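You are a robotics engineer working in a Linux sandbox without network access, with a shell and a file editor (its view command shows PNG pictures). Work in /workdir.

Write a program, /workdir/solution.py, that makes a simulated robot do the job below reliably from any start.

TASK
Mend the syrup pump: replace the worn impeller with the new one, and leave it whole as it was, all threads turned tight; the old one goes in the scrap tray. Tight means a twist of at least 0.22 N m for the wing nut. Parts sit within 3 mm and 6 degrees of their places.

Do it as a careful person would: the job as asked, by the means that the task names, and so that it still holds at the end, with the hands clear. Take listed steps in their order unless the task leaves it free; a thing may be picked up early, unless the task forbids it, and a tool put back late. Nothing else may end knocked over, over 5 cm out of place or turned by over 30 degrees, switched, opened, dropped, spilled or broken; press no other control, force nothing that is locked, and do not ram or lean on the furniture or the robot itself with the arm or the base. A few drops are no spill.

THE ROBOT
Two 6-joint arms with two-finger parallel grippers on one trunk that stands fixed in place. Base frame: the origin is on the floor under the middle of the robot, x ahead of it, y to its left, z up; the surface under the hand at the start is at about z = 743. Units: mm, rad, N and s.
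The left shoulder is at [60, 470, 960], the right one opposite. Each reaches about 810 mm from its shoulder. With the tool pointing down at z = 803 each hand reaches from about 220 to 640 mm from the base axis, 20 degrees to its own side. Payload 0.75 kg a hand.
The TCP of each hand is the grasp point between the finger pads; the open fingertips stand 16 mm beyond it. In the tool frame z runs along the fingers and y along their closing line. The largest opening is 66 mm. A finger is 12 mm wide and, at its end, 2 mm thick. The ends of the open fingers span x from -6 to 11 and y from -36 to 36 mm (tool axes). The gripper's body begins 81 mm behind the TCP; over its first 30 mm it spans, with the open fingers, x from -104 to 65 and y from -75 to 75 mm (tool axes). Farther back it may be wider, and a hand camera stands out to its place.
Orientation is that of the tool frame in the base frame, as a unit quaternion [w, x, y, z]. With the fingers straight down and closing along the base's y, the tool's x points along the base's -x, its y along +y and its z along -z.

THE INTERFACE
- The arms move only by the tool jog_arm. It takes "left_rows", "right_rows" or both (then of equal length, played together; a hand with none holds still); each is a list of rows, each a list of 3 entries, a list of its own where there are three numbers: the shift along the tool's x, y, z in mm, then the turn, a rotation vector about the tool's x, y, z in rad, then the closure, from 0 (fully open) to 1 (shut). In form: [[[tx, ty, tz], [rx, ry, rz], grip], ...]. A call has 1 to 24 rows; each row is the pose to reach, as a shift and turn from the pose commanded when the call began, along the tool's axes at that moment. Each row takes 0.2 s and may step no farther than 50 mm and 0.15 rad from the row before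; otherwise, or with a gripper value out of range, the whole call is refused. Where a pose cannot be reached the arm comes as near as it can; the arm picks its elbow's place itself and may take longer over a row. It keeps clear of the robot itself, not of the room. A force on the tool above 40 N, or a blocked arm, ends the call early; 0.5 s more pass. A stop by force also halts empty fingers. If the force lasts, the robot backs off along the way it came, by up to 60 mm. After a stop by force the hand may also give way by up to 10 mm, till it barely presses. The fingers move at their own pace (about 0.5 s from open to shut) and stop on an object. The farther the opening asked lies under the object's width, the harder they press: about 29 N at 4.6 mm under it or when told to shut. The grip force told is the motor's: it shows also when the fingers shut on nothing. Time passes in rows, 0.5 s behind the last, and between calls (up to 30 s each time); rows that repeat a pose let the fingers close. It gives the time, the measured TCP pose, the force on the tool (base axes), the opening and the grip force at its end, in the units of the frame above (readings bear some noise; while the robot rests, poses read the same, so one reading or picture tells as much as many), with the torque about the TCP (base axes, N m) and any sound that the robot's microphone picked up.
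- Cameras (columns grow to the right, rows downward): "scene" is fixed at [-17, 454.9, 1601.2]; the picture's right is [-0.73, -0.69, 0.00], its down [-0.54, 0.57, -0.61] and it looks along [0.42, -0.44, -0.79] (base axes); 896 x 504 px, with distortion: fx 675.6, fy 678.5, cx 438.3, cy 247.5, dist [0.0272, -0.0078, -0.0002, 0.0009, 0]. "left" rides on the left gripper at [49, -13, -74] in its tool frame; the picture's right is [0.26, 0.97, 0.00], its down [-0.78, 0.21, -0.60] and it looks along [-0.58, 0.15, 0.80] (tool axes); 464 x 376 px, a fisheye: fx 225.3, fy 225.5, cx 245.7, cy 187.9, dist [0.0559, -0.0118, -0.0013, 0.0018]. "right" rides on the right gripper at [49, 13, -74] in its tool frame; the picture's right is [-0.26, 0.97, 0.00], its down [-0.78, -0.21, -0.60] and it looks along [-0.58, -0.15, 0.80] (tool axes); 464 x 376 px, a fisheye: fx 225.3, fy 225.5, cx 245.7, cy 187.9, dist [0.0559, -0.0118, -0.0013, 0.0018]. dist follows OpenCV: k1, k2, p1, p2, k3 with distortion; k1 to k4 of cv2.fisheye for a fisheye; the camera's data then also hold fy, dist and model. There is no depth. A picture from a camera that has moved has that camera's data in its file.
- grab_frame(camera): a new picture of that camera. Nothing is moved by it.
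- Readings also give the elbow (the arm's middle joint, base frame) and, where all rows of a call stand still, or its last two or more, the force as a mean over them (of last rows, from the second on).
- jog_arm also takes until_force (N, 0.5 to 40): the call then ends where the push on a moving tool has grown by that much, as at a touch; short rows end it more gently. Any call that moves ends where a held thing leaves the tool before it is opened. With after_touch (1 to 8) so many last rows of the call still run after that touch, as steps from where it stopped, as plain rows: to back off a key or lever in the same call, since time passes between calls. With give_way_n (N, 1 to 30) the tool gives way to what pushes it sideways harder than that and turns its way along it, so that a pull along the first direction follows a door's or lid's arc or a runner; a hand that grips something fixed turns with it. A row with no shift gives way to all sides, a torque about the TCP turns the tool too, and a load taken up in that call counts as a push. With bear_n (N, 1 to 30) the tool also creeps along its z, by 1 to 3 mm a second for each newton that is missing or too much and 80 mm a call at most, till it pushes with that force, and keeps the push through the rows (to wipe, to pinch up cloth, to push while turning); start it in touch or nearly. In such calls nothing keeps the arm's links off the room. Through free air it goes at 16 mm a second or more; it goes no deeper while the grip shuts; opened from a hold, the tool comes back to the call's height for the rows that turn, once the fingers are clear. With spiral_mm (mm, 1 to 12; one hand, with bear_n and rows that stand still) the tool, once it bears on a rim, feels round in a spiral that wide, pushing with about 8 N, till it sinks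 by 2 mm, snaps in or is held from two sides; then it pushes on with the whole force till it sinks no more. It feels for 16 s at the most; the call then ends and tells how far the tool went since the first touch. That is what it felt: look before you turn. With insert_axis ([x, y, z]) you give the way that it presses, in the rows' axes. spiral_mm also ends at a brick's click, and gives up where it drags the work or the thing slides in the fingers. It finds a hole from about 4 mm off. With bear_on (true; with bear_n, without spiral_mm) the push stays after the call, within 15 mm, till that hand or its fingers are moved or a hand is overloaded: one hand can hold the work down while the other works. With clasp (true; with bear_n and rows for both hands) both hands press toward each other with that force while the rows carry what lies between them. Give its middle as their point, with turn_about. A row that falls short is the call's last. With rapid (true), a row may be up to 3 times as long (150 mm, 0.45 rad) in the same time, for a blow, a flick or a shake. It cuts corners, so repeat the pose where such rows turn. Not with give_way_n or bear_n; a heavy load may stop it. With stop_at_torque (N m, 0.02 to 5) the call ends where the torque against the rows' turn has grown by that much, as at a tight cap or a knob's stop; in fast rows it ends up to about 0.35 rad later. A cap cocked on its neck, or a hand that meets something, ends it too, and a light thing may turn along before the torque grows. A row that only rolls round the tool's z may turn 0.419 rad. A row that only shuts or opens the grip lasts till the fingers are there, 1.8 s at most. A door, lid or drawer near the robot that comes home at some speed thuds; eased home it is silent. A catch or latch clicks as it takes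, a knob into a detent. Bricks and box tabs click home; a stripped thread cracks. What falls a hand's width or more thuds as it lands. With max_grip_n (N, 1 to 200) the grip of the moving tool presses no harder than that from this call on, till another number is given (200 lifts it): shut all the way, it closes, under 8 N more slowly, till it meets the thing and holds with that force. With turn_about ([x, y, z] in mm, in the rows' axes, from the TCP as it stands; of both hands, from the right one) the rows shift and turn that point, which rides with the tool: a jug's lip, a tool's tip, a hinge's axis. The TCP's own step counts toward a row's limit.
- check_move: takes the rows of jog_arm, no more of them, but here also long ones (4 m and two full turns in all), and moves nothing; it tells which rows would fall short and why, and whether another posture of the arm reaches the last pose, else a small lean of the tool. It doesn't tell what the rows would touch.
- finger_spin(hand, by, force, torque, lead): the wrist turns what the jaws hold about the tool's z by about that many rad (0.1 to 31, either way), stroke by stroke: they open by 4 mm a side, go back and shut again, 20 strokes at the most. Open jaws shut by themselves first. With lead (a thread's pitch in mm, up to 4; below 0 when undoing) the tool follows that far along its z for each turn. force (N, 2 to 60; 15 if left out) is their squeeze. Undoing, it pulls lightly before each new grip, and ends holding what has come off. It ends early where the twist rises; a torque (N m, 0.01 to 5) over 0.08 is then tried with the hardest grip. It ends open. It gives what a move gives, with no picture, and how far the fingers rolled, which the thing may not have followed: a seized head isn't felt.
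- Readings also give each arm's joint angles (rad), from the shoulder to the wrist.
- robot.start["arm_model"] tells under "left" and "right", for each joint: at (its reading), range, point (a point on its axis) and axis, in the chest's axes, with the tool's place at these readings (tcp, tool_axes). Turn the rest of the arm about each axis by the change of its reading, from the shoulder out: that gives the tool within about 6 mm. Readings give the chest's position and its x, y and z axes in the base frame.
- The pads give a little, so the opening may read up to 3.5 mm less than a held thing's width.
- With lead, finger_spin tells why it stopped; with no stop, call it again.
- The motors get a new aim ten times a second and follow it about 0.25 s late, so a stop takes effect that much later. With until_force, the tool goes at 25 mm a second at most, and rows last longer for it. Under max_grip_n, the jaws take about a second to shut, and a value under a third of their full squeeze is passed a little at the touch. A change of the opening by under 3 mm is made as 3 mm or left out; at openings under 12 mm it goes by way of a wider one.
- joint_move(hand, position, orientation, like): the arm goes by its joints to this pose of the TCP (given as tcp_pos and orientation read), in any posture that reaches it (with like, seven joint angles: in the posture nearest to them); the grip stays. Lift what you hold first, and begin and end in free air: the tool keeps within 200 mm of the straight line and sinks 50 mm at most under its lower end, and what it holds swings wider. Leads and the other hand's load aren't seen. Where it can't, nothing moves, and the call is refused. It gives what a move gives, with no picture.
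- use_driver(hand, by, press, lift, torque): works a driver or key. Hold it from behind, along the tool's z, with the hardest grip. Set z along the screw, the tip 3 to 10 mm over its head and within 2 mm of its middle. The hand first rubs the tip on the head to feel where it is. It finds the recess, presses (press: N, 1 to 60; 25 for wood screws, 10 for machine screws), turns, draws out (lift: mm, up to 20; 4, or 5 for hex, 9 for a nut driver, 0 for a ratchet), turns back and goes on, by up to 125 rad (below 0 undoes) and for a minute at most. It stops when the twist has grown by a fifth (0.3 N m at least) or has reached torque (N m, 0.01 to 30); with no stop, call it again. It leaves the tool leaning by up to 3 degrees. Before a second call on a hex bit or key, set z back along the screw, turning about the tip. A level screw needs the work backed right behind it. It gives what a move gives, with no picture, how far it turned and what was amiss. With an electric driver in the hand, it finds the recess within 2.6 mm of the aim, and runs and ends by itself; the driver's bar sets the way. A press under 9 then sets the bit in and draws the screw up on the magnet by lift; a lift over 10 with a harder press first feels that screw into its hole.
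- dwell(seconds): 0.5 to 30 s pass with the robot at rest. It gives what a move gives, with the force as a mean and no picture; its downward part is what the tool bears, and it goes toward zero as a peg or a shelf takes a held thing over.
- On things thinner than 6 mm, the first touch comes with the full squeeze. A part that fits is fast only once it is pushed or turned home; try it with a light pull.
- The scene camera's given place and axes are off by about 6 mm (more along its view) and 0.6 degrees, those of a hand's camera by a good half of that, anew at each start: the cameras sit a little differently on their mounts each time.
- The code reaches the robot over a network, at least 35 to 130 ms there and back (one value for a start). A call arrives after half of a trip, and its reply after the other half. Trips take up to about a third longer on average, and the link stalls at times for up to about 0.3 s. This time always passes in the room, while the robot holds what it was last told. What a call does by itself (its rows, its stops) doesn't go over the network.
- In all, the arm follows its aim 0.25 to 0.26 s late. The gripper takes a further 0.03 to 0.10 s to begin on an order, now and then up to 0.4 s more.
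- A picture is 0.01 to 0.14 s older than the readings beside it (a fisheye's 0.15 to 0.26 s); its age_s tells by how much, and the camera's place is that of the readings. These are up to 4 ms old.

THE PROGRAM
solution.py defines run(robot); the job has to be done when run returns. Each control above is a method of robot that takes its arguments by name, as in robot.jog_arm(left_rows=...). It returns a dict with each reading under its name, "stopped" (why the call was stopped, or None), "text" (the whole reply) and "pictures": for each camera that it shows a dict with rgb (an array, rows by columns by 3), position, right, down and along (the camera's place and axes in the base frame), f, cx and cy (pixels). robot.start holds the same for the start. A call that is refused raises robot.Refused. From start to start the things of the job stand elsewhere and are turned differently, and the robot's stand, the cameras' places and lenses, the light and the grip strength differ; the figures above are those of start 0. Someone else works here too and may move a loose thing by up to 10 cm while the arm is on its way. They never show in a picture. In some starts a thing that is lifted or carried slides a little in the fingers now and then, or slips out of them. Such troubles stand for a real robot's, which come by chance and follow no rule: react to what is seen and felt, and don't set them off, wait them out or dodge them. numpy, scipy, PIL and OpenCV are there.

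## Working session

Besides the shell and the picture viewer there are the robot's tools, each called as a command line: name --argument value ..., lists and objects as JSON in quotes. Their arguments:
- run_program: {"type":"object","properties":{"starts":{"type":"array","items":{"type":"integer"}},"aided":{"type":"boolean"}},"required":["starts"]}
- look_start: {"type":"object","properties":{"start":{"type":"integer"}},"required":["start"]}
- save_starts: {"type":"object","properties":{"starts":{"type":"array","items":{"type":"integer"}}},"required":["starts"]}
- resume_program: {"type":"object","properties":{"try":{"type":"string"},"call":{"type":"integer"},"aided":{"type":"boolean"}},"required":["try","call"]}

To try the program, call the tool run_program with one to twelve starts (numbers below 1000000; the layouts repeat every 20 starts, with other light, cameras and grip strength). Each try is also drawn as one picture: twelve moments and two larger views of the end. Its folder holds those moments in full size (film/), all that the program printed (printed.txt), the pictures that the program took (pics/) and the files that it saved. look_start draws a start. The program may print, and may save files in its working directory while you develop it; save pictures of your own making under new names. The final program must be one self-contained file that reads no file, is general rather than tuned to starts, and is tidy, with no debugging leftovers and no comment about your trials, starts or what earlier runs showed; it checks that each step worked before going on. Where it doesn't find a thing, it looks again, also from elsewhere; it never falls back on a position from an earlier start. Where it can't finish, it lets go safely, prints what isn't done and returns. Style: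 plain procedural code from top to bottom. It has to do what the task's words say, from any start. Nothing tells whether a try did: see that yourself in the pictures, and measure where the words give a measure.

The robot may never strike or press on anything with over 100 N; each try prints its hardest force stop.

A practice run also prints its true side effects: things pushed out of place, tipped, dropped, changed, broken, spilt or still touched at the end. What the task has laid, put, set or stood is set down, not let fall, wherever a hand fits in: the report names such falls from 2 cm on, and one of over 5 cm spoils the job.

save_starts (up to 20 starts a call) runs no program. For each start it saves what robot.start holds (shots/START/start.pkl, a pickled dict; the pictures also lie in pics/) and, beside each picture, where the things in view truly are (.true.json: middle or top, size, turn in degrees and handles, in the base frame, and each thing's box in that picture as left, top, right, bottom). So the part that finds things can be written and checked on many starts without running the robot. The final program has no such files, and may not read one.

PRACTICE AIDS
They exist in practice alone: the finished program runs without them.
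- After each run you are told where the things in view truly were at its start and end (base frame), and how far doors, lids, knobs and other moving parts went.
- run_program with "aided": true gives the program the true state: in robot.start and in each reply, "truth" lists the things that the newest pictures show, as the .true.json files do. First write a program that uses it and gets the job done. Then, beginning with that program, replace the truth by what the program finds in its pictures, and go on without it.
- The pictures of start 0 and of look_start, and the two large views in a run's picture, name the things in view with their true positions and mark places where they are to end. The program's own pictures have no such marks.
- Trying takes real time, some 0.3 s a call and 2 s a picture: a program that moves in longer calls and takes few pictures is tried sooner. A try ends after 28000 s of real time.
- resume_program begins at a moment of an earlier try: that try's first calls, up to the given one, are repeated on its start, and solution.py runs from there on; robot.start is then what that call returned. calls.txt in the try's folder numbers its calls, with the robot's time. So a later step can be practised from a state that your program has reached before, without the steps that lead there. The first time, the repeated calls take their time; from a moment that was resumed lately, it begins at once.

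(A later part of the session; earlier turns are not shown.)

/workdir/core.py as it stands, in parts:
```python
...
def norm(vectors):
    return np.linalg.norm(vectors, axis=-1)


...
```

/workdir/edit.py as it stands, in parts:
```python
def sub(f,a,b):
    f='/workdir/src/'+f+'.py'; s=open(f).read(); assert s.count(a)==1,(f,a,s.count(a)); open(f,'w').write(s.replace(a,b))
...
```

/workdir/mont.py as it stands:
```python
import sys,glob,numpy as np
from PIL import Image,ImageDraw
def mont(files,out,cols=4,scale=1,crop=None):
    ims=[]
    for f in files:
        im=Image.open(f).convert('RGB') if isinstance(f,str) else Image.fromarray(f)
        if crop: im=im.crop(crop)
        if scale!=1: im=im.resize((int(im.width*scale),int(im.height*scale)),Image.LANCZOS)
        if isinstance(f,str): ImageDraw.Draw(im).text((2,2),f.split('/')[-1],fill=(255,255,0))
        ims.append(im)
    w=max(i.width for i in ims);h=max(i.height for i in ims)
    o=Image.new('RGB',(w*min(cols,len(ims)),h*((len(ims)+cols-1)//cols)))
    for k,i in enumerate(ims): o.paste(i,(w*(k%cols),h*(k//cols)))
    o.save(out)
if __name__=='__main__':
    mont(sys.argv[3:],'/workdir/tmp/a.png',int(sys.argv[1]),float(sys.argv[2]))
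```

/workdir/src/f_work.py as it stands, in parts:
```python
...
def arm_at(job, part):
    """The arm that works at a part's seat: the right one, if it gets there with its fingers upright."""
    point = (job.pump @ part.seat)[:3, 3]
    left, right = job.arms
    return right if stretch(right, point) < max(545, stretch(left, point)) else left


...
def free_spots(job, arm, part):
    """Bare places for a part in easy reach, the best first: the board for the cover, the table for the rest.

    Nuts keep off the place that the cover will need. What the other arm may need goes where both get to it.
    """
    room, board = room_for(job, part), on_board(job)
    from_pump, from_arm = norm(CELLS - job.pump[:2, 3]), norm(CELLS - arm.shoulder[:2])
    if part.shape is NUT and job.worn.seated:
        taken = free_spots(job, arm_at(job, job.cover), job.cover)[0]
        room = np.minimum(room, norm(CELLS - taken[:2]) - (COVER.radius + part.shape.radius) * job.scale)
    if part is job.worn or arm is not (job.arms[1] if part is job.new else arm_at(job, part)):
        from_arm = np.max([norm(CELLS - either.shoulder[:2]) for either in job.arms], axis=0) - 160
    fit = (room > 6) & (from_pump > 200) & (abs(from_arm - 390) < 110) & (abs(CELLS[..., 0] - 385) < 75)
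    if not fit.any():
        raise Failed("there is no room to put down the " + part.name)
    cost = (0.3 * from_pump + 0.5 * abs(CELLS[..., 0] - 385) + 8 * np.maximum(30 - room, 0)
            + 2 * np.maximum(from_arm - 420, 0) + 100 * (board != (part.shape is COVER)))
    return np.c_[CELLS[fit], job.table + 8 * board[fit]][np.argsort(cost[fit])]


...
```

```bash
cd /workdir && cat src/d_motion.py && cat src/g_nuts.py
```

```text
# ---------------------------------------------------------------- the arms

def pointing(point, heading, lean=(0.0, 0.0)):
    """A tool pose with the fingers down and the hand camera looking toward the heading."""
    return shift(*point) @ turn(*lean[:2]) @ turn(z=heading) @ turn(y=np.pi)


def bearing(arm, point):
    return np.arctan2(point[1] - arm.shoulder[1], point[0] - arm.shoulder[0])


def stretch(arm, point):
    return norm(point[:2] - arm.shoulder[:2])


def to_polar(arm, pose):
    """Bearing, stretch, height, lean about x and y, and wrist roll of a tool pose."""
    point, back = pose[:3, 3], -pose[:3, 2]
    lean = unit(np.cross(UP, back)) * np.arctan2(norm(back[:2]), back[2])
    heading = yaw_of(turn(*-lean) @ pose @ turn(y=np.pi))
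    return np.r_[bearing(arm, point), stretch(arm, point), point[2], lean[:2], wrap(heading - bearing(arm, point))]


def from_polar(arm, polar):
    point = arm.shoulder[:2] + polar[1] * np.array([np.cos(polar[0]), np.sin(polar[0])])
    return pointing([*point, polar[2]], polar[0] + polar[5], polar[3:5])


def forward(arm, angles):
    """The tool's pose at these joint angles, and its Jacobian."""
    model, pose, points, axes = arm.model, arm.chest, [], []
    for j, angle in zip(JOINTS, angles):
        point, axis = np.array(model["point"][j]), unit(np.array(model["axis"][j]))
        points.append(apply(pose, point))
        axes.append(pose[:3, :3] @ axis)
        pose = pose @ shift(*point) @ turn(*axis * (angle - model["at"][j])) @ shift(*-point)
    pose = pose @ shift(*model["tcp"]) @ arm.tool_turn
    return pose, np.c_[np.cross(axes, pose[:3, 3] - points), 200 * np.array(axes)].T


def gap(pose, goal):
    """Shift and turn from a pose to a goal in base axes, the turn as an arc of 200 mm radius."""
    return np.r_[goal[:3, 3] - pose[:3, 3], 200 * to_six(rigid(goal @ inv(pose)))[3:]]


def joints_for(arm, pose):
    """Joint angles, elbow up, that put the tool at this pose."""
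    polar = to_polar(arm, pose)
    way = np.sign(arm.model["axis"][0][2])
    angles = np.array([way * polar[0], 0.2, 1.8, 0.0, 1.1, -way * polar[5]])
    for _ in range(30):
        now, jacobian = forward(arm, angles)
        miss = gap(now, pose)
        if norm(miss) < 0.01:
            break
        angles += np.clip(np.linalg.solve(jacobian.T @ jacobian + 25 * np.eye(6), jacobian.T @ miss), -0.4, 0.4)
    return angles


def read_pose(job, arm):
    w, x, y, z = job.reading[arm.name + "_orientation"]
    return shift(*job.reading[arm.name + "_tcp_pos"]) @ turn(*Rotation.from_quat([x, y, z, w]).as_rotvec())


def read_joints(job, arm):
    return np.array(job.reading[arm.name + "_joint angles"])[JOINTS]


def opening(job, arm):
    return job.reading[arm.name + "_grip_width"]


def joint_error(arm, angles, offsets):
    """What takes a pose as read to the pose as it truly is."""
    return forward(arm, angles + offsets)[0] @ inv(forward(arm, angles)[0])


def tool_pose(job, arm):
    return joint_error(arm, read_joints(job, arm), arm.offsets) @ read_pose(job, arm)


def push_on(job, arm, way):
    """The force that resists the tool on its way up (1) or down (-1), less the joints' friction."""
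    return -way * (job.reading[arm.name + "_ft_force"][2] + 1) - max(1.3e5 * arm.drag[1], 4)


def twist_on(job, arm):
    """The torque with which the work resists being done up, with the wrist's friction in it."""
    return job.reading[arm.name + "_ft_torque"][2]


def make_arm(job, name):
    """An arm's model and state.

    offsets take its joint readings to the truth, and bias takes wanted readings to commands.
    drag is how far a command has to lead a joint, for each mm of stretch; way is where each last went.
    goal is the true pose last asked for, and aim the pose that was commanded for it.
    """
    model = job.reading["arm_model"][name]
    chest = shift(*job.reading["chest position"]) @ turn(*to_six_of_axes(job.reading["chest axes"]))
    arm = SimpleNamespace(
        name=name, model=model, chest=chest, tool_turn=turn(*to_six_of_axes(model["tool_axes"])),
        shoulder=apply(chest, model["point"][1]), offsets=np.zeros(6), calibration=np.zeros(6),
        drag=np.zeros(6), width=66.0, cast=None, parked=False, load=None)
    accept_pose(job, arm)
    arm.given_mount = inv(arm.aim) @ make_view(job.reading["pictures"][name]).camera
    arm.mount = arm.given_mount
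    return arm


def accept_pose(job, arm):
    """Start commanding afresh from where the arm stands."""
    arm.aim, arm.goal, arm.trail = read_pose(job, arm), tool_pose(job, arm), read_joints(job, arm)
    arm.bias, arm.way = np.zeros(6), np.zeros(6)


def to_six_of_axes(axes):
    return Rotation.from_matrix(np.transpose(axes)).as_rotvec()


def call(job, control, **arguments):
    reply = getattr(job.robot, control)(**arguments)
    if "left_tcp_pos" in reply:
        job.reading = reply
    return reply


def jog(job, arm, aims, **options):
    """Play commanded poses, one a row. Raises Stopped if the robot ends them early."""
    for k in range(0, len(aims), 24):
        steps = [to_six(inv(arm.aim) @ aim).round(5) for aim in aims[k:k + 24]]
        rows = [[s[:3].tolist(), s[3:].tolist(), float(np.clip(1 - arm.width / 66, 0, 1))] for s in steps]
        reply = call(job, "jog_arm", **{arm.name + "_rows": rows}, **options)
        arm.aim = arm.aim @ to_pose(steps[-1])
        if reply["stopped"] or "out of reach" in reply["text"]:
            accept_pose(job, arm)
            raise Stopped(reply["stopped"] or "the %s arm fell short" % arm.name)


def drive(job, arm, poses, rest=1, press=0.0):
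    """Go through true poses, one a row, leading the joints by their drag and by an upward press. Then rest."""
    aims, strain = [], press * GIVE * forward(arm, read_joints(job, arm))[1][2]
    for pose in poses:
        angles = joints_for(arm, pose) - arm.offsets + arm.bias
        arm.way = np.where(abs(angles - arm.trail) > 0.0011, np.sign(angles - arm.trail), arm.way)
        arm.trail = np.clip(arm.trail, angles - 0.001, angles + 0.001)
        aim = forward(arm, angles + strain + arm.way * arm.drag * stretch(arm, pose[:3, 3]))[0]
        last = (aims or [arm.aim])[-1]
        step = to_six(inv(last) @ aim)
        count = int(max(norm(step[:3]) / 48, norm(step[3:]) / 0.148)) + 1
        aims += [last @ to_pose(step * (k + 1) / count) for k in range(count)]
    arm.goal, arm.parked = poses[-1], False
    jog(job, arm, aims + aims[-1:] * rest)


def path(arm, start, end, step):
    """Poses from start to end, swung round the shoulder and clear of the wrist's end stop."""
    a, b = to_polar(arm, start), to_polar(arm, end)
    d = b - a
    length = norm(d[:3] * [max(a[1], b[1]), 1, 1])
    count = int(max(length / step, (abs(d[0] + d[5]) + norm(d[3:5])) / 0.135)) + 1
    return [from_polar(arm, a + d * (k + 1) / count) for k in range(count)]


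def move(job, arm, *poses, step=25.0, rest=2):
    """Go through these true poses, easing into the last."""
    rows = [arm.goal]
    for pose in poses:
        rows += path(arm, rows[-1], pose, step)
    drive(job, arm, rows[1:-1] + path(arm, *rows[-2:], min(step, 9)), rest)


def correct(job, arm, gain, height=True):
    """Add a share of the tool's miss to the bias; with the height left alone, the heavy joints rest."""
    jacobian = forward(arm, read_joints(job, arm))[1]
    miss = gap(tool_pose(job, arm), arm.goal)
    used = np.array([True, height, height, True, True, True])
    weights = np.array([1, 1, height, 0.1, 0.1, 0.3])
    arm.bias[used] += gain * np.linalg.lstsq(jacobian[:, used] * weights[:, None], miss * weights, rcond=None)[0]


def keep_on_line(job, arm):
    """Add the tool's miss to the bias, all but its miss in height."""
    miss = gap(tool_pose(job, arm), arm.goal) * [0.6, 0.6, 0, 0.8, 0.8, 0.5]
    arm.bias += np.linalg.solve(forward(arm, read_joints(job, arm))[1], miss)


def settle(job, arm, goal, across=1.0, along=1.2, tries=8):
    """Move to a pose nearby and correct till the tool is there. Gives whether it got there."""
    for k in range(tries + 1):
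        miss = gap(tool_pose(job, arm), goal)
        level = abs(miss[2]) < along and norm(miss[3:5]) < 4
        there = level and norm(miss[:2]) < across and abs(miss[5]) < 6 * across
        if there or k == tries:
            note("settle", k, miss.round(1))
            arm.bias += joints_for(arm, arm.goal) - joints_for(arm, goal)
            arm.goal = goal
            return there
        correct(job, arm, 0.75 if k else 1.0, height=k == 0 or not level)
        move(job, arm, goal, step=8, rest=1)


def wiggle(pose, size, phase):
    """Poses that circle round this one and twist to and fro about the vertical."""
    point = pose[:3, 3]
    return [shift(*point + size * np.array([np.cos(a + phase), np.sin(a + phase), 0]))
            @ turn(z=0.025 * size * np.sin(2 * a)) @ shift(*-point) @ pose for a in np.arange(1, 8) * 0.9]


def slide(job, arm, goal, force, step=1.5, wiggles=0, way=-1):
    """Go straight down (-1) or up (1) to a pose with about this force at most, wiggling where the way is barred.

    Gives how far short it ends; the tool then still presses.
    """
    short, press, barred, stuck = way * gap(tool_pose(job, arm), goal)[2], 0.0, 0, False
    while short > 0 and barred < wiggles + 2 and abs(job.reading[arm.name + "_ft_force"][2]) < 34:
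        if press < 5 and not stuck:
            keep_on_line(job, arm)
        pose = shift(z=way * (step - short)) @ goal
        shake = wiggle(pose, min(1 + 0.4 * barred, 3.5), 2.4 * barred) if wiggles and stuck else []
        drive(job, arm, [*shake, pose], rest=1, press=way * press)
        gain, spare = short - way * gap(tool_pose(job, arm), goal)[2], force - push_on(job, arm, way)
        note("slide", round(press, 1), barred, gap(goal, tool_pose(job, arm)).round(1)[:3], job.reading[arm.name + "_ft_force"])
        short, press = short - gain, np.clip(press + min(step - 0.7 * gain, spare), 0, force + 10)
        stuck = spare < 1.5 or press == force + 10
        barred += stuck and gain < step / 2
    return max(short, 0)


def ease(job, arm):
    """Stop pressing, and stay at this height."""
    drive(job, arm, [shift(z=-gap(tool_pose(job, arm), arm.goal)[2]) @ arm.goal])


def roll(job, arm, angle, step=0.4, **options):
    """Roll the wrist; a positive angle does a right-hand thread up."""
    count = int(abs(angle) / step) + 1
    arm.goal = arm.goal @ turn(z=angle)
    jog(job, arm, [arm.aim @ turn(z=angle * k / count) for k in [*range(1, count + 1), count]], **options)


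def set_opening(job, arm, width, **options):
    arm.width = width
    jog(job, arm, [arm.aim], **options)
    return opening(job, arm)


def overreach(arm, pose):
    """How much too far out a tool pose lies for the arm; below zero it is in reach."""
    wrist = apply(pose, [0, 0, -200]) - arm.shoulder
    return norm(wrist[:2]) - np.sqrt(590 ** 2 - wrist[2] ** 2)


def raised(arm, pose, height):
    """The pose at this height at least, drawn in toward the shoulder as far as that needs."""
    pose = shift(z=max(height - pose[2, 3], 0)) @ pose
    return shift(*unit(arm.shoulder[:2] - pose[:2, 3]) * max(overreach(arm, pose), 0)) @ pose


def travel(job, arm, goal):
    """Go up, across and down to a pose, with the other arm out of the way."""
    for other in job.arms:
        if other is not arm:
            park(job, other)
    clear = job.pump[2, 3] + 95
    if norm(gap(arm.goal, goal)[:2]) < 40:
        clear = min(clear, max(arm.goal[2, 3], goal[2, 3]))
    move(job, arm, raised(arm, arm.goal, clear), raised(arm, goal, clear), raised(arm, goal, 0), step=30, rest=3)


def park(job, arm):
    if arm.parked:
        return
    home = pointing(arm.shoulder + [270, 90 * SIDE[arm.name], 90], 0.0)
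    move(job, arm, raised(arm, arm.goal, job.pump[2, 3] + 110), home, step=35, rest=0)
    arm.parked = True


# ---------------------------------------------------------------- the wing nuts

def twist_limit(arm):
    return 2.95 - abs(arm.calibration[5])


def room_to_roll(arm, way):
    return twist_limit(arm) + way * to_polar(arm, arm.goal)[5]


def see_nut(job, view, nut):
    """Find the nut on its stud. Gives how far it stands above the cover, infinite if it isn't there."""
    seat = job.pump @ nut.seat
    wings = grid([-16, -13, -10, 10, 13, 16], [0], [12, 20])
    poses = [seat @ shift(z=z) @ turn(z=a) for a in np.arange(0, np.pi, 0.1) for z in (0, 3, 6)]
    gold = sample(view.gold, np.array([project(view, apply(inv(view.camera) @ pose, wings)) for pose in poses])).mean(1)
    starts = [poses[k] for k in np.argsort(-gold)[[0, 2, 5, 9, 14, 20]]]
    pose, share, _ = best(fit_shape(view, NUT, start, [0.5, 0.5, 2, 0.005, 0.005, 0.12]) for start in starts)
    note("nut", gold.max(), share, to_six(inv(seat) @ pose))
    show(view, [(job.shape, job.pump), (NUT, pose)])
    if share < 0.35:
        return np.inf
    nut.pose = pose
    return (inv(seat) @ pose)[2, 3]


def go_to_nut(job, arm, nut, way):
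    seat = job.pump @ nut.seat
    arm.width = WING_ROOM * job.scale
    travel(job, arm, shift(z=42) @ grip_pose(nut, seat, bearing(arm, seat[:3, 3]) + 1.4 * way))


def line_up(job, arm, nut, way, slack=0.2):
    """Roll the open fingers about in line with the wings, with most room to turn this way. Gives the grip's pose."""
    limit, ahead = twist_limit(arm), bearing(arm, nut.pose[:3, 3])
    twist = heading_for(arm, nut, nut.pose, way * (limit + slack - np.pi / 2)) - ahead + way * 0.3
    goal = grip_pose(nut, nut.pose, ahead + np.clip(twist, -limit, limit))
    swing = to_polar(arm, arm.goal)[5] - to_polar(arm, goal)[5]
    if abs(swing) > 0.3:
        roll(job, arm, swing, stop_at_torque=0.4)
    return goal


def grip_nut(job, arm, nut, way):
    """From above the stud or round it, grip the nut's barrel with room to turn it this way. Gives its height."""
    for attempt in range(6):
        height = see_nut(job, anchor(job, arm), nut)
        if height > 15:
            raise Failed("a wing nut doesn't show on its stud")
        before = arm.goal
        goal = shift(z=max(0, 2 - height)) @ line_up(job, arm, nut, way, min(0.3 + 0.06 * attempt, 0.42))
        far = norm(gap(before, goal)[:3]) > 12
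        settle(job, arm, shift(z=6 * far) @ goal, 1.3 + far, 1.3 + far, 5)
        if far or abs(gap(before, goal)[5]) > 200:
            continue
        if shut_on(job, arm, nut):
            nut.held = inv(tool_pose(job, arm)) @ nut.pose
            return height
        set_opening(job, arm, WING_ROOM * job.scale)
    raise Failed("the fingers don't get hold of a wing nut")


def release_nut(job, arm, nut):
    """Take the strain off the wrist, and open the fingers wider than the wings."""
    if abs(twist_on(job, arm)) > 0.2:
        roll(job, arm, to_six(inv(arm.aim) @ read_pose(job, arm))[5])
    nut.pose, arm.load = tool_pose(job, arm) @ nut.held, None
    set_opening(job, arm, WING_ROOM * job.scale)


def undo_nut(job, arm, nut):
    """Turn a nut off its stud and lift it."""
    go_to_nut(job, arm, nut, -1)
    height = 0.0
    for stroke in range(20):
        seen = grip_nut(job, arm, nut, -1)
        swing = room_to_roll(arm, -1)
        roll(job, arm, -swing, 0.4 if stroke else 0.2)
        height = max(height, seen) + PITCH * swing / (2 * np.pi)
        note("rolled", swing, opening(job, arm), job.reading[arm.name + "_ft_force"], job.reading[arm.name + "_ft_torque"])
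        if height > 5.8 and pull(job, arm, 7, 6 if height < 9.5 else 9):
            arm.load, nut.seated = nut, False
            move(job, arm, shift(z=28) @ arm.goal, step=10)
            return
        release_nut(job, arm, nut)
        line_up(job, arm, nut, -1)
    raise Failed("a wing nut doesn't come off")


def take_off_nut(job, nut):
    arm = arm_at(job, nut)
    if nut.seated:
        undo_nut(job, arm, nut)
    put_aside(job, arm)


def sits_true(nut):
    """Whether the held nut lies on the wrist's axis, so that rolling doesn't make it wobble."""
    return tilt_of(rigid(nut.held)) > np.pi - 0.08 and norm(nut.held[:2, 3]) < 2 and 14 < nut.held[2, 3] < 21.5


def start_nut(job, arm, nut):
    """Set a nut on its stud and turn it till a light pull shows that the thread has taken."""
    for attempt in range(6):
        pick_up(job, arm, nut)
        stud = job.pump @ nut.seat
        yaw = bearing(arm, stud[:3, 3]) + twist_limit(arm) - 0.25 + yaw_of(turn(y=np.pi) @ nut.held)
        goal = hover(job, arm, nut.seat @ turn(z=yaw - yaw_of(stud)), 11)
        note("true", to_six(nut.held @ turn(y=np.pi)), sits_true(nut))
        if not sits_true(nut) and attempt < 4:
            put_aside(job, arm)
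            continue
        slide(job, arm, shift(z=2) @ goal, 5)
        roll(job, arm, room_to_roll(arm, 1), 0.25)
        note("start", gap(goal, tool_pose(job, arm))[:3], job.reading[arm.name + "_ft_force"], twist_on(job, arm), opening(job, arm))
        if not pull(job, arm, 8, 7):
            nut.seated = True
            release_nut(job, arm, nut)
            line_up(job, arm, nut, 1)
            return
    raise Failed("a wing nut doesn't take its thread")


def turn_till_tight(job, arm):
    """Turn the gripped nut slowly, as far as the wrist goes. Gives whether it got tight."""
    nudges = 0
    while twist_on(job, arm) < TIGHT:
        room = room_to_roll(arm, 1)
        if room < 0.03:
            return False
        try:
            if nudges:
                nudges -= 1
                roll(job, arm, 0.022)
            elif twist_on(job, arm) > 0.22:
                roll(job, arm, min(room, 0.5), 0.025, stop_at_torque=0.15)
            else:
                roll(job, arm, min(room, 1.8), 0.08, stop_at_torque=0.25)
        except Stopped:
            nudges = 5
        note("slow", nudges, twist_on(job, arm), opening(job, arm), read_joints(job, arm)[5])
    return True


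def put_on_nut(job, nut):
    arm = arm_at(job, nut)
    if nut.seated:
        go_to_nut(job, arm, nut, 1)
    else:
        start_nut(job, arm, nut)
    height, tight = np.inf, False
    for stroke in range(20):
        height = min(height, grip_nut(job, arm, nut, 1))
        if height > 2.9:
            roll(job, arm, room_to_roll(arm, 1), stop_at_torque=0.4)
        else:
            tight = turn_till_tight(job, arm)
        release_nut(job, arm, nut)
        if tight:
            height = min(height, see_nut(job, anchor(job, arm), nut))
            move(job, arm, shift(z=35) @ arm.goal, step=12)
            if height > 2.5:
                raise Failed("a wing nut binds before it is down")
            return
        line_up(job, arm, nut, 1)
    raise Failed("a wing nut doesn't get tight")
```

```bash
cd /workdir && cat d.sh s.sh build.py drops.py; cat solution.py | head -40; for s in 60 61 63 67; do echo == $s; ./d.sh 035_start$s | cut -c1-170 | tail -25; done
```

```text
#!/bin/bash
# d.sh RUN [n]: digest of drop recovery
for d in /workdir/runs/$1*; do echo "== $(basename $d)"; sed -n '/DROPPED\|TROUBLE/,$p' $d/notes.txt | grep -E "TROUBLE|\] find|retrieve|pinch|\] lay|on pump|force on|Error" | sed -E 's/ +/ /g; s/([0-9]+\.[0-9]{2})[0-9]+/\1/g; s/([0-9]{3})\.[0-9]*/\1/g; s/wing nut |new impeller |worn impeller //; s/^\[([0-9]+) [0-9]+s\]/\1/; s/(\] [-0-9. ]+)\[.*/\1/; s/TROUBLE //' | cut -c1-70 | head -${2:-26} | paste -sd'|'; done
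#!/bin/bash
# s.sh run : step summary;  s.sh run a b [exclude regex] : notes between calls
cd /workdir; r=$(basename $(ls -d runs/$1* | tail -1))
if [ -z "$2" ]; then
for d in runs/$1*; do r=$(basename $d); echo "== $r: $(grep CHECKPOINT $d/notes.txt | sed -E 's/^\[([0-9]+) .*CHECKPOINT ([0-9]+).*/\2@\1/' | xargs) short:$(grep -c 'out of reach app' $d/notes.txt)"
./n.sh $r "TROUBLE|>>|Error|File|REFUSED" | grep -v "out of reach app\|torque grew" | cut -c1-150 | head -12; done
else ./n.sh $r | awk -v a=$2 -v b=$3 '$1>=a && $1<=b' | grep -vE "${4:-XXX}" | cut -c1-125; fi
import glob,sys,re
fs=sorted(glob.glob('/workdir/src/*.py'))
src=''.join(open(f).read() for f in fs)
open('/workdir/core.py','w').write(src.rstrip()+'\n')
if 'final' in sys.argv:
    src=''.join(open(f).read() for f in fs if 'z_debug' not in f)
    src=re.sub(r'^ *(note|show|checkpoint)\(.*\n','',src,flags=re.M)
    src=src.replace('def work(job, first=0)','def work(job)').replace('list(enumerate(steps))[first:]','enumerate(steps)')
    compile(src,'s','exec'); open('/workdir/solution.py','w').write(src.rstrip()+'\n')
"""dev: lets loads fall on purpose, to practise the recovery"""
import core,numpy as np,os,re
def install(plans):
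    st=int(re.search(r'start(\d+)',os.getcwd())[1]); plan=list(plans[st]); travel=core.travel; ck=core.checkpoint; S={'k':-1}
    def checkpoint(job,name): S['k']=int(name.split()[0]); ck(job,name)
    def t(job,arm,goal):
        if arm.load and plan and plan[0][0]<=S['k']:
            k,frac,up=plan.pop(0); p=core.raised(arm,arm.goal,arm.goal[2,3]+up); core.move(job,arm,p)
            if frac: core.move(job,arm,core.shift(*(goal-p)[:2,3]*frac)@p)
            core.set_opening(job,arm,core.opening(job,arm)+9); core.move(job,arm,core.raised(arm,arm.goal,arm.goal[2,3]+25)); core.set_opening(job,arm,0)
            raise core.Stopped('DROPPED '+arm.load.name)
        travel(job,arm,goal)
    core.travel=t; core.checkpoint=checkpoint
def practise(job,part,n):
    from core import pick_up,travel,set_opening,move,raised,persist,put_aside,free_spots,shift,inv,place_at,Stopped
    arm=job.arms[1] if part is job.new else core.arm_at(job,part)
    for k in range(n):
        S=[0]
        def step(job):
            pick_up(job,arm,part)
            if not S[0]:
                S[0]=1; travel(job,arm,shift(z=130)@place_at(job,arm,free_spots(job,arm,part)[0])@core.turn(.45*(k%2),.3)@inv(part.held))
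                set_opening(job,arm,50); set_opening(job,arm,0); raise Stopped('DROPPED')
        core.checkpoint(job,'%d drop'%(20+k))
        if persist(job,step): print('lost at',k); return
    put_aside(job,arm); print('all',n)
def trial(w,nuts,n=4):
    st=int(re.search(r'start(\d+)',os.getcwd())[1])
    def work(job):
        for name,step,*a in core.list_steps(job)[:3+(st in nuts)]: core.persist(job,step,*a)
        practise(job,job.nuts[0] if st in nuts else job.new,n)
    core.work=work; core.run(w)
import sys; sys.path.insert(0,'/workdir')
import harness,drops,core
PLAN={60:[(3,0,0),(6,.5,40),(14,.5,140)],61:[(3,.3,35),(8,.3,30),(13,0,0)],62:[(4,.3,35),(6,0,0),(10,0,60)],63:[(4,0,0),(9,.7,30),(15,.9,140)],
 64:[(5,.2,35),(6,1,40),(13,0,100)],65:[(3,.5,35),(8,0,0),(12,.3,130)],66:[(5,0,20),(10,.4,130),(14,1,130)],67:[(3,.15,35),(6,.15,30),(15,.3,140)],
 68:[(4,.5,35),(9,0,100),(12,1,130)],69:[(5,.5,35),(10,1,130),(13,.7,140)]}
def go(w): drops.install(PLAN); core.run(w)
def run(robot): harness.go(robot,go)
== 60
== 035_start60
134 take_off_nut DROPPED wing nut|140 on pump 0.57 [ 5.24 -0.07 -0.03 -0.00 -0.00 2.74]|373 take_off_cover DROPPED cover|380 find cover [353 271 760] 0.06 0.54 |413 pass_
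== 61
== 035_start61
126 take_off_nut DROPPED wing nut|132 on pump 0.25 [-55.27 -67.40 0.88 0.00 0.00 1.97 ]|136 find [ 245 -271 745] 0.00 0.36 |411 pass_worn_impeller DROPPED worn impeller|4
== 63
== 035_start63
199 take_off_nut DROPPED wing nut|205 on pump 0.55 [-0.10 -0.78 7.75 0.00 0.00 -0.77 ]|388 scrap_worn_impeller DROPPED worn impeller|395 find [537 119 751] 0.07 0.16 |395
== 67
== 035_start67
129 take_off_nut DROPPED wing nut|135 on pump 0.00 [-25.16 -56.42 97.68 0.00 -0.01 0.03]|139 find [ 421 -277 739] 0.00 0.48 |317 take_off_cover DROPPED cover|322 on pump 
```

```bash
cd /workdir && for s in 60 61 63 67; do ./d.sh 035_start$s 45 | fold -w 200; done
```

```text
== 035_start60
134 take_off_nut DROPPED wing nut|140 on pump 0.57 [ 5.24 -0.07 -0.03 -0.00 -0.00 2.74]|373 take_off_cover DROPPED cover|380 find cover [353 271 760] 0.06 0.54 |413 pass_worn_impeller the scrap tray i
s nowhere to be seen|447 pass_worn_impeller the scrap tray is nowhere to be seen|481 pass_worn_impeller the scrap tray is nowhere to be seen|515 pass_worn_impeller the scrap tray is nowhere to be seen
|549 pass_worn_impeller the scrap tray is nowhere to be seen
== 035_start61
126 take_off_nut DROPPED wing nut|132 on pump 0.25 [-55.27 -67.40 0.88 0.00 0.00 1.97 ]|136 find [ 245 -271 745] 0.00 0.36 |411 pass_worn_impeller DROPPED worn impeller|416 on pump 0.24 [ 14.87 -30.82
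 13.38 -0.03 0.02 0.04]|420 find [337 -52.54 743] 0.01 0.77 |531 retrieve 233 [ 258 -283 744] 1.55 |551 pinch 0.00 [-2.31 0.76 2.20]|555 retrieve 110 [ 272 -282 744] 1.55 |569 pinch 0.00 [3.20 1.64 5.
46]|574 retrieve 110 [ 272 -282 744] 1.55 |589 pinch 0.00 [3.47 0.24 6.1 ]|594 retrieve 118 [ 273 -282 744] 1.54 |610 pinch 0.00 [ 5.95 0.59 -0.00]|611 >> jog_arm {'stopped': 'stopped in row 1 (right 
hand): the force o|611 put_on_nut stopped in row 1 (right hand): the force on the tool pa|617 retrieve 138 [ 263 -293 745] 1.56 |628 pinch 0.00 [-0.17 -1.53 13.27]|633 retrieve 138 [ 263 -294 747 ] 1.
55 |646 pinch 0.00 [ 2.03 -0.19 13.47]|651 retrieve 71 [ 265 -294 746 ] 1.58 |666 pinch 8.80 [ 0.68 -0.22 8.71]|667 lay [ 387 -595 747] 1.55 |671 put_on_nut DROPPED wing nut|677 on pump 0.00 [ -32.96 
-108 100 1.32 -1.24 -1.59]|681 find [ 227 -346 745] 0.00 0.50 |684 put_on_nut the right arm fell short|690 put_on_nut the right arm fell short|696 put_on_nut the right arm fell short
== 035_start63
199 take_off_nut DROPPED wing nut|205 on pump 0.55 [-0.10 -0.78 7.75 0.00 0.00 -0.77 ]|388 scrap_worn_impeller DROPPED worn impeller|395 find [537 119 751] 0.07 0.16 |395 find [550 124 789] 2.27 0.47 
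|403 find [533 76.63 753] 0.10 0.15 |403 find [611 -81.05 778] 1.54 0.28 |410 find [453 101 751] 0.07 0.15 |410 find [555 294 790] 2.25 0.49 |416 find [548 171 751] 0.21 0.13 |416 find [541 159 789] 2
.19 0.50 |422 find [236 62.55 751] 0.03 0.29 |430 retrieve 2 [237 64.66 784] 2.32 |443 pinch 22.60 [ 0.46 0.16 -1.72]|444 scrap_worn_impeller there is no room to put down the worn impeller|446 scrap_w
orn_impeller there is no room to put down the worn impeller|448 scrap_worn_impeller there is no room to put down the worn impeller|450 scrap_worn_impeller there is no room to put down the worn impelle
r|452 put_aside there is no room to put down the worn impeller|454 put_aside there is no room to put down the worn impeller|456 put_aside there is no room to put down the worn impeller|458 put_aside t
here is no room to put down the worn impeller|460 put_aside there is no room to put down the worn impeller
== 035_start67
129 take_off_nut DROPPED wing nut|135 on pump 0.00 [-25.16 -56.42 97.68 0.00 -0.01 0.03]|139 find [ 421 -277 739] 0.00 0.48 |317 take_off_cover DROPPED cover|322 on pump cover 0.48 [-1.43 0.47 -7.04 -
0.01 0.02 0.00]|411 take_off_cover the fingers don't get hold of the cover|416 on pump cover 0.22 [-4.33 6.45 -0.91 -0.01 -0.06 -0.00]|420 find cover [ 361 -363 744] 0.14 0.41 |422 find cover [ 361 -3
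63 744] 0.14 0.00 |426 find cover [ 369 -340 745] 0.19 0.42 |428 find cover [ 369 -340 745] 0.19 0.00 |434 find cover [390 192 740] 0.06 0.23 |434 find cover [390 192 740] 0.06 0.00 |439 find cover [ 
361 -363 744 ] 0.13 0.40 |441 find cover [ 361 -363 744 ] 0.13 0.00 |445 find cover [ 361 -363 743] 0.14 0.38 |447 find cover [ 361 -363 743] 0.14 0.00 |451 find cover [ 362 -324 746] 0.17 0.36 |453 f
ind cover [ 362 -324 746] 0.17 0.00 |458 find cover [393 195 739] 0.05 0.20 |458 find cover [393 195 739] 0.05 0.00 |458 take_off_cover the cover is nowhere to be seen|464 on pump cover 0.48 [-1.67 0.
49 -7.10 0.00 0.02 0.00]|552 take_off_cover the fingers don't get hold of the cover|557 on pump cover 0.22 [-11.53 -13.68 14.14 0.05 0.06 0.24]|561 find cover [ 361 -363 744] 0.13 0.41 |563 find cover
 [ 361 -363 744] 0.13 0.00 |567 find cover [ 368 -340 745 ] 0.23 0.42 |569 find cover [ 368 -340 745 ] 0.23 0.00 |575 find cover [392 192 741] 0.08 0.24 |575 find cover [392 192 741] 0.08 0.00 |580 fi
nd cover [ 362 -363 743] 0.13 0.39 |582 find cover [ 362 -363 743] 0.13 0.00 |586 find cover [ 360 -363 744] 0.12 0.40 |588 find cover [ 360 -363 744] 0.12 0.00 |592 find cover [ 361 -322 744] 0.15 0.
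35 |594 find cover [ 361 -322 744] 0.15 0.00 |599 find cover [393 180 740] 0.06 0.21 |599 find cover [393 180 740] 0.06 0.00 |599 take_off_cover the cover is nowhere to be seen
```

```bash
cd /workdir && cat endpic.py; python endpic.py 035_start60 035_start61 035_start63 035_start67
```

```text
"""last hand pictures of runs"""
import sys,glob,cv2,numpy as np
from mont import mont
ims=[]
for d in sorted(x for p in sys.argv[1:] for x in glob.glob('/workdir/runs/%s*'%p)):
    f=sorted(glob.glob(d+'/pics/*.png'))[-1]; im=cv2.imread(f)[0:300,70:420,::-1].copy(); cv2.putText(im,d.split('/')[-1],(3,14),0,.5,(255,255,0),1); ims.append(im)
mont(ims,'/workdir/tmp/a.png',min(len(ims),4))
```

```bash
cd /workdir && ls runs/035_start67 runs/035_start67/film; python - <<'E'
import glob,cv2
from mont import mont
ims=[]
for s in (60,61,63,67):
    f=sorted(glob.glob('/workdir/runs/035_start%d/film/*'%s))[-1]
    im=cv2.imread(f)[...,::-1]; print(f,im.shape)
    ims.append(cv2.resize(im,(720,int(720*im.shape[0]/im.shape[1]))))
mont(ims,'/workdir/tmp/b.png',2)
E
```

```text
runs/035_start67:
calls.txt
ck_0.pkl
ck_141.pkl
ck_19.pkl
ck_211.pkl
ck_289.pkl
ck_39.pkl
ck_49.pkl
ck_602.pkl
film
film.png
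log.pkl
notes.txt
ov
pics
printed.txt
solution.py

runs/035_start67/film:
00_0s.png
01_40s.png
02_90s.png
03_129s.png
04_179s.png
05_250s.png
06_386s.png
07_530s.png
08_657s.png
09_772s.png
10_951s.png
11_1065s.png
/workdir/runs/035_start60/film/11_923s.png (400, 640, 3)
/workdir/runs/035_start61/film/11_1186s.png (400, 640, 3)
/workdir/runs/035_start63/film/11_772s.png (400, 640, 3)
/workdir/runs/035_start67/film/11_1065s.png (400, 640, 3)
```

View /workdir/tmp/b.png

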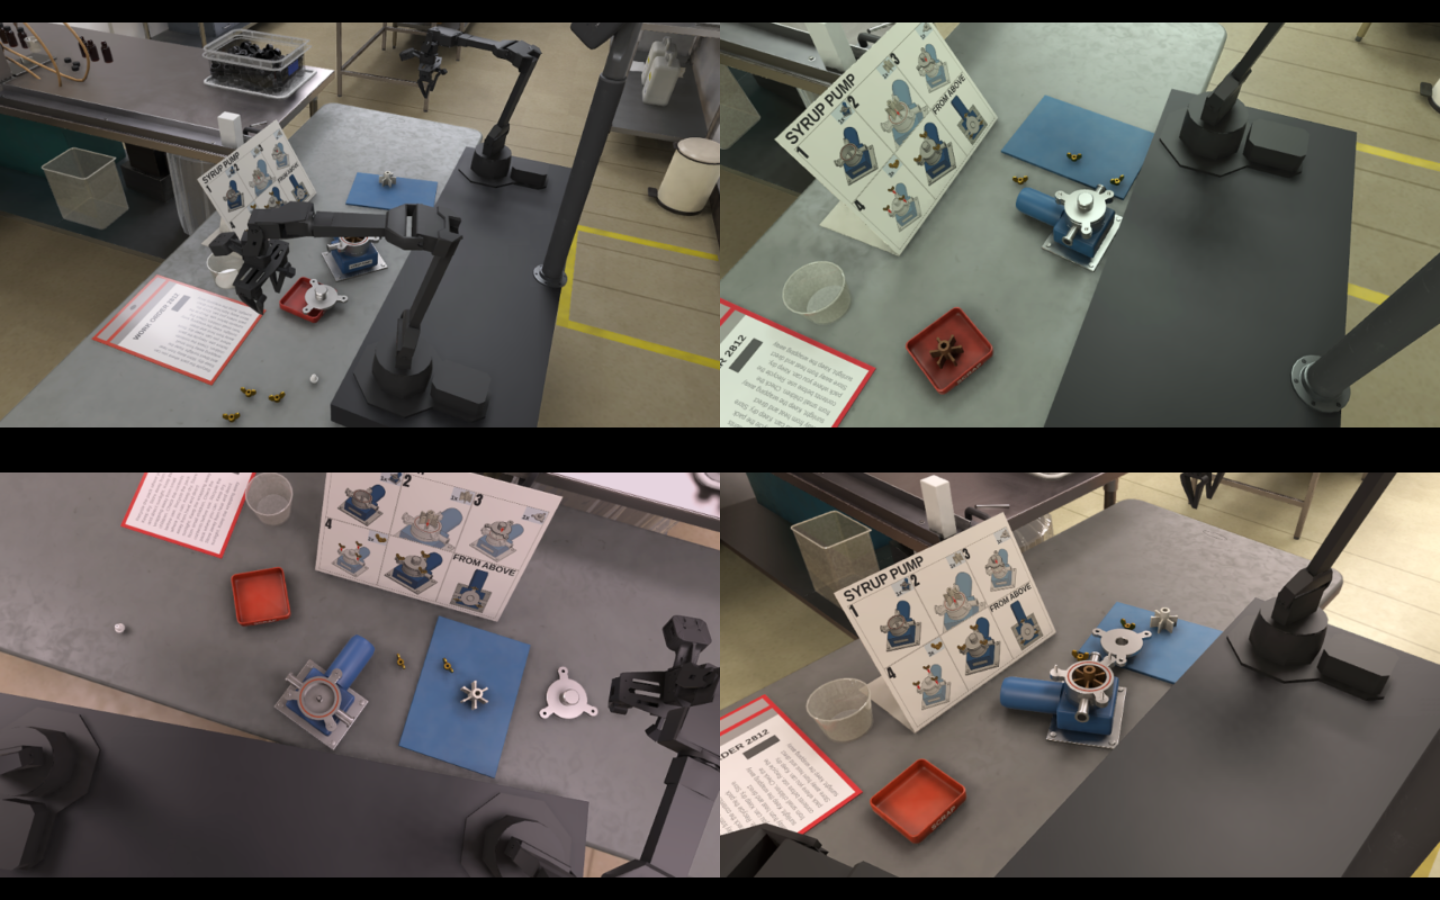

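```bash
cd /workdir && cp -r src tmp/src_035 && cat edit.py && python - <<'E'
from edit import *
sub('f_work','''    if part is job.worn or arm is not (job.arms[1] if part is job.new else arm_at(job, part)):
        from_arm = np.max([norm(CELLS - either.shoulder[:2]) for either in job.arms], axis=0) - 160
    fit = (room > 6) & (from_pump > 200) & (abs(from_arm - 390) < 110) & (abs(CELLS[..., 0] - 385) < 75)
''','''    fit = (room > 6) & (from_pump > 200) & (abs(CELLS[..., 0] - 385) < 75)
    if part is job.worn or arm is not (job.arms[1] if part is job.new else arm_at(job, part)):
        from_both = np.max([norm(CELLS - either.shoulder[:2]) for either in job.arms], axis=0) - 160
        if (fit & (from_both < 500)).any():
            from_arm = from_both
    fit &= abs(from_arm - 390) < 110
''')
E
grep -n "from_both" src/*.py
```

```text
def sub(f,a,b):
    f='/workdir/src/'+f+'.py'; s=open(f).read(); assert s.count(a)==1,(f,a,s.count(a)); open(f,'w').write(s.replace(a,b))
def cut(f,a,b,new):
    f='/workdir/src/'+f+'.py'; s=open(f).read(); i=s.index(a); j=s.index(b,i+1) if b else len(s); open(f,'w').write(s[:i]+new+s[j:])
def put(new,after=None):
    """replace functions by name, or insert after a function"""
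    import re,glob
    for body in re.split(r'\n\n\n(?=def )',new.strip('\n')):
        name=re.match(r'def (\w+)',body)[1]; done=False
        for n,keep in ((name,False),(after,True)):
            for f in sorted(glob.glob('/workdir/src/*.py')):
                s=open(f).read(); m=n and not done and re.search(r'^def %s\(.*?\n\n\n'%n,s,re.S|re.M)
                if m: open(f,'w').write(s[:m.end() if keep else m.start()]+body+'\n\n\n'+s[m.end():]); done=True
        assert done,name; after=name
def drop(*names):
    import re,glob
    for f in glob.glob('/workdir/src/*.py'):
        s=open(f).read()
        for n in names: s=re.sub(r'^def %s\(.*?\n\n\n'%n,'',s,1,re.S|re.M)
        open(f,'w').write(s)
src/f_work.py:87:        from_both = np.max([norm(CELLS - either.shoulder[:2]) for either in job.arms], axis=0) - 160
src/f_work.py:88:        if (fit & (from_both < 500)).any():
src/f_work.py:89:            from_arm = from_both
```

```bash
cd /workdir && cat src/a_geometry.py src/b_shapes.py
```

```text
"""Mend the syrup pump: swap the worn impeller for the new one and close it tight.

Every part is found by fitting its outline to the hand cameras' pictures. The pump
doubles as the target on which each arm's joint offsets are calibrated.
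Poses are 4x4 matrices; units are mm, rad, N and N m.
"""
from types import SimpleNamespace

import cv2
import numpy as np
from scipy.optimize import least_squares
from scipy.spatial import ConvexHull
from scipy.spatial.transform import Rotation

SIDE = {"left": 1, "right": -1}
JOINTS = [0, 1, 3, 4, 5, 6]
UP = np.array([0.0, 0.0, 1.0])
TIGHT = 0.45
PITCH = 1.0
WING_ROOM = 45
WIDE = 56
GIVE = np.array([0, 1 / 180e3, 1 / 250e3, 0, 1 / 100e3, 0])
CELL = 3
CELLS = np.moveaxis(np.mgrid[180:660:CELL, -900:900:CELL], 0, 2).astype(float)


class Failed(Exception):
    """A step could not be completed."""


class Stopped(Failed):
    """The robot ended a move early."""


# ---------------------------------------------------------------- geometry

def shift(x=0.0, y=0.0, z=0.0):
    pose = np.eye(4)
    pose[:3, 3] = x, y, z
    return pose


def turn(x=0.0, y=0.0, z=0.0):
    pose = np.eye(4)
    pose[:3, :3] = cv2.Rodrigues(np.array([x, y, z], float))[0]
    return pose


def to_pose(six):
    return shift(*six[:3]) @ turn(*six[3:6])


def to_poses(sixes):
    poses = np.tile(np.eye(4), (len(sixes), 1, 1))
    poses[:, :3, 3], poses[:, :3, :3] = sixes[:, :3], Rotation.from_rotvec(sixes[:, 3:]).as_matrix()
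    return poses


def to_six(pose):
    return np.r_[pose[:3, 3], Rotation.from_matrix(pose[:3, :3]).as_rotvec()]


def sized(pose, scale):
    return pose @ np.diag([scale, scale, scale, 1.0])


def standing(place):
    return shift(*place[:3]) @ turn(z=place[3])


def rigid(pose):
    return sized(pose, 1 / norm(pose[:3, 0]))


def inv(pose):
    return np.linalg.inv(pose)


def apply(pose, points):
    return np.asarray(points, float) @ pose[:3, :3].T + pose[:3, 3]


def norm(vectors):
    return np.linalg.norm(vectors, axis=-1)


def unit(vectors):
    return vectors / np.maximum(norm(vectors), 1e-9)[..., None]


def wrap(angle, period=2 * np.pi):
    return (angle + period / 2) % period - period / 2


def yaw_of(pose):
    return np.arctan2(pose[1, 0] - pose[0, 1], pose[0, 0] + pose[1, 1])


def tilt_of(pose):
    return np.arccos(np.clip(pose[2, 2], -1, 1))


def grid(*axes):
    return np.stack(np.meshgrid(*axes, indexing="ij"), -1).reshape(-1, len(axes))


def project(view, points):
    """Pixels of points that are given in the camera's frame."""
    radius = np.maximum(norm(points[..., :2]), 1e-9)
    angle = np.minimum(np.arctan2(radius, points[..., 2]), 1.6 if view.fisheye else 0.9)
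    t = angle if view.fisheye else np.tan(angle)
    gain = t * np.polyval(view.lens, t * t) / radius
    return points[..., :2] * gain[..., None] * view.focal + view.centre


def sample(image, pixels, outside=0.0):
    """Values of an image at a two-dimensional array of pixels."""
    pixels = pixels.astype(np.float32)
    return np.concatenate([cv2.remap(image, pixels[k:k + 30000], None, cv2.INTER_LINEAR, borderValue=outside)
                           for k in range(0, len(pixels), 30000)])


# ---------------------------------------------------------------- shapes of the parts

def lathe(profile, sides=24):
    """Corner points of a body turned about z from (radius, z) pairs."""
    a = np.arange(sides) * 2 * np.pi / sides
    return np.vstack([np.c_[r * np.cos(a), r * np.sin(a), np.full(sides, z)] for r, z in profile])


def drum(radius, bottom, top, sides=24):
    return lathe([(radius, bottom), (radius, top)], sides)


def edge_samples(a, b, normals, step):
    count = max(1, round(norm(b - a) / step))
    return [np.r_[a + (b - a) * (k + 0.5) / count, unit(b - a), normals] for k in range(count)]


def grounded(solids, pose):
    """The pose, shifted so that these solids rest on z = 0 with their middle over the origin."""
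    corners = apply(pose, np.vstack(solids))
    return shift(*-corners[:, :2].mean(0), -corners[:, 2].min()) @ pose


def make_shape(solids, rims=(), step=3.0, tumbles=()):
    """A shape from convex solids, the rims of its holes and each (tilt, spin) at which it can lie tumbled.

    Each edge sample holds a point, its tangent and the normals of the two faces.
    """
    planes, edges = [], []
    for points in solids:
        hull = ConvexHull(points)
        planes.append(np.unique(hull.equations.round(5) + 0.0, axis=0))
        for i, neighbours in enumerate(hull.neighbors):
            for k, j in enumerate(neighbours):
                normals = hull.equations[[i, j], :3]
                if j > i and normals[0] @ normals[1] < 0.9999:
                    edges += edge_samples(*points[np.delete(hull.simplices[i], k)], normals.ravel(), step)
    edges = np.array(edges)
    beside = edges[:, :3] + 0.3 * unit(edges[:, 6:9] + edges[:, 9:])
    for faces in planes:
        depth = edges[:, :3] @ faces[:, :3].T + faces[:, 3]
        flush = (depth.max(1) < 0.02) & ((depth > -0.02).sum(1) < 2)
        keep = ~flush & ((beside @ faces[:, :3].T + faces[:, 3]).max(1) > 0)
        edges, beside = edges[keep], beside[keep]
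    holes = [e for rim in rims for a, b in zip(rim, np.roll(rim, 1, 0))
             for e in edge_samples(a, b, np.r_[UP, -UP], step)]
    return SimpleNamespace(solids=solids, planes=planes, edges=np.vstack([edges, *holes]),
                           radius=norm(edges[:, :2]).max(),
                           tumbles=[grounded(solids, turn(y=tilt) @ turn(z=spin)) for tilt, spin in tumbles])


def at_studs(*solids):
    return [apply(stud, points) for stud in STUDS for points in solids]


def rounded_box(x, y, bottom, top, r):
    cut = 0.29 * r
    insets = [(0, r, r), (r, 0, r), (r, r, 0), (cut, cut, r), (cut, r, cut), (r, cut, cut)]
    return np.vstack([grid([a - x, x - a], [b - y, y - b], [bottom + c, top - c]) for a, b, c in insets])


# The pump's frame lies on its axis at the cover's top face, with x toward the motor.
# A loose part's frame lies on its axis at its foot. All share one measured scale.
TABLE_Z = -104.0
STUDS = [turn(z=k * 2 * np.pi / 3) @ shift(60) for k in range(3)]
COVER_SEAT = shift(z=-8)
IMPELLER_SEAT = shift(z=-36)
GEARBOX = rounded_box(50, 55, -98, -48, 5)
MOTOR = apply(shift(z=-73) @ turn(y=np.pi / 2), lathe([(30, 50), (30, 151), (25, 163)], 40))
BODY = [GEARBOX, MOTOR, grid([-65, 65], [-80, 80], [-104, -99]), drum(44, -48, -8, 72),
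        *[apply(shift(z=-29) @ turn(x=np.pi / 2), drum(*port))
          for port in ((9.5, -76, 76), (12.5, 76, 80), (12.5, -80, -76))],
        *at_studs(drum(11, -18, -8), grid([-20, 0], [-9, 9], [-18, -8]))]
LID = [drum(44, 0, 8, 72), lathe([(17, 8), (17, 30), (15, 32)], 36),
       *at_studs(drum(11, 0, 8), grid([-20, 0], [-9, 9], [0, 8]))]
OPEN_PUMP = make_shape(BODY + at_studs(drum(3, -8, 8, 12)), [lathe([(r, -8)], 72) for r in (30.9, 36, 39)])
RIM = make_shape([apply(turn(z=k * np.pi / 6), grid([31, 40], [-9, 9], [-48, -8])) for k in range(12)], step=50)
SHUT_PUMP = make_shape(BODY + [apply(COVER_SEAT, s) for s in LID], [lathe([(15, 24)], 36)])
COVER = make_shape(LID, [lathe([(15, 32)], 36), *at_studs(lathe([(3.4, 8)], 12))], 2.5)
VANE = [grid([5, 27.5], [-2, 2], [0, 27.4]), drum(2.5, 0, 27.4, 10) + [27.5, 0, 0]]
IMPELLER = make_shape([drum(10.5, 0, 44.5), *[apply(turn(z=k * np.pi / 3), s) for k in range(6) for s in VANE]],
                      [apply(turn(z=np.pi / 6), lathe([(5.8, 44.5)], 6))], 2.0, [(1.57, 0.52), (2.32, 0.52)])
WING = np.array([(x, y, z) for y in (-1.75, 1.75) for x, z in
                 [(5, 1.5), (12, 3.1), (19, 12.6), (18, 19.7), (16.1, 21.2), (9.4, 21.5), (5, 10)]])
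NUT = make_shape([lathe([(7.3, 0), (7.3, 9.6), (6.7, 10.6)]), WING, WING * [-1, 1, 1]],
                 [lathe([(3.1, 10.6)], 16)], 1.2,
                 [(1.57, 1.27), (1.57, 1.57), (1.57, 1.87), (2.01, 1.57), (3.14, 1.57)])
NUT_BULK = make_shape([drum(21, 0, 28, 12)], step=50)
STUD_ENDS = make_shape(at_studs(drum(3, 0, 8, 12)), step=50)
JAW = np.array([(8, 0, 15.5), (-1.7, 0, 15.4), (8, 1.75, 15.5), (-1.7, 1.75, 15.4), (-20.6, 5.2, -36.5),
                (18.3, 5.2, -36.5), (18.3, 24.5, -36.5), (-20.6, 24.5, -36.5)])
KNUCKLE = apply(shift(17, 0, -56) @ turn(x=-np.pi / 2), drum(11, 6, 30, 12))
FINGER = make_shape([JAW], step=1.5)
FINGER_BULK = make_shape([JAW, np.vstack([JAW[4:], KNUCKLE, grid([-25, 25], [9, 30], [-85])])], step=8)
PALM = np.vstack([grid([-30, -10, 10, 30], np.linspace(-75, 75, 11), [-81, -111]),
                  grid(np.linspace(-104, 65, 12), [-28, 0, 28], [-81, -111])])
```

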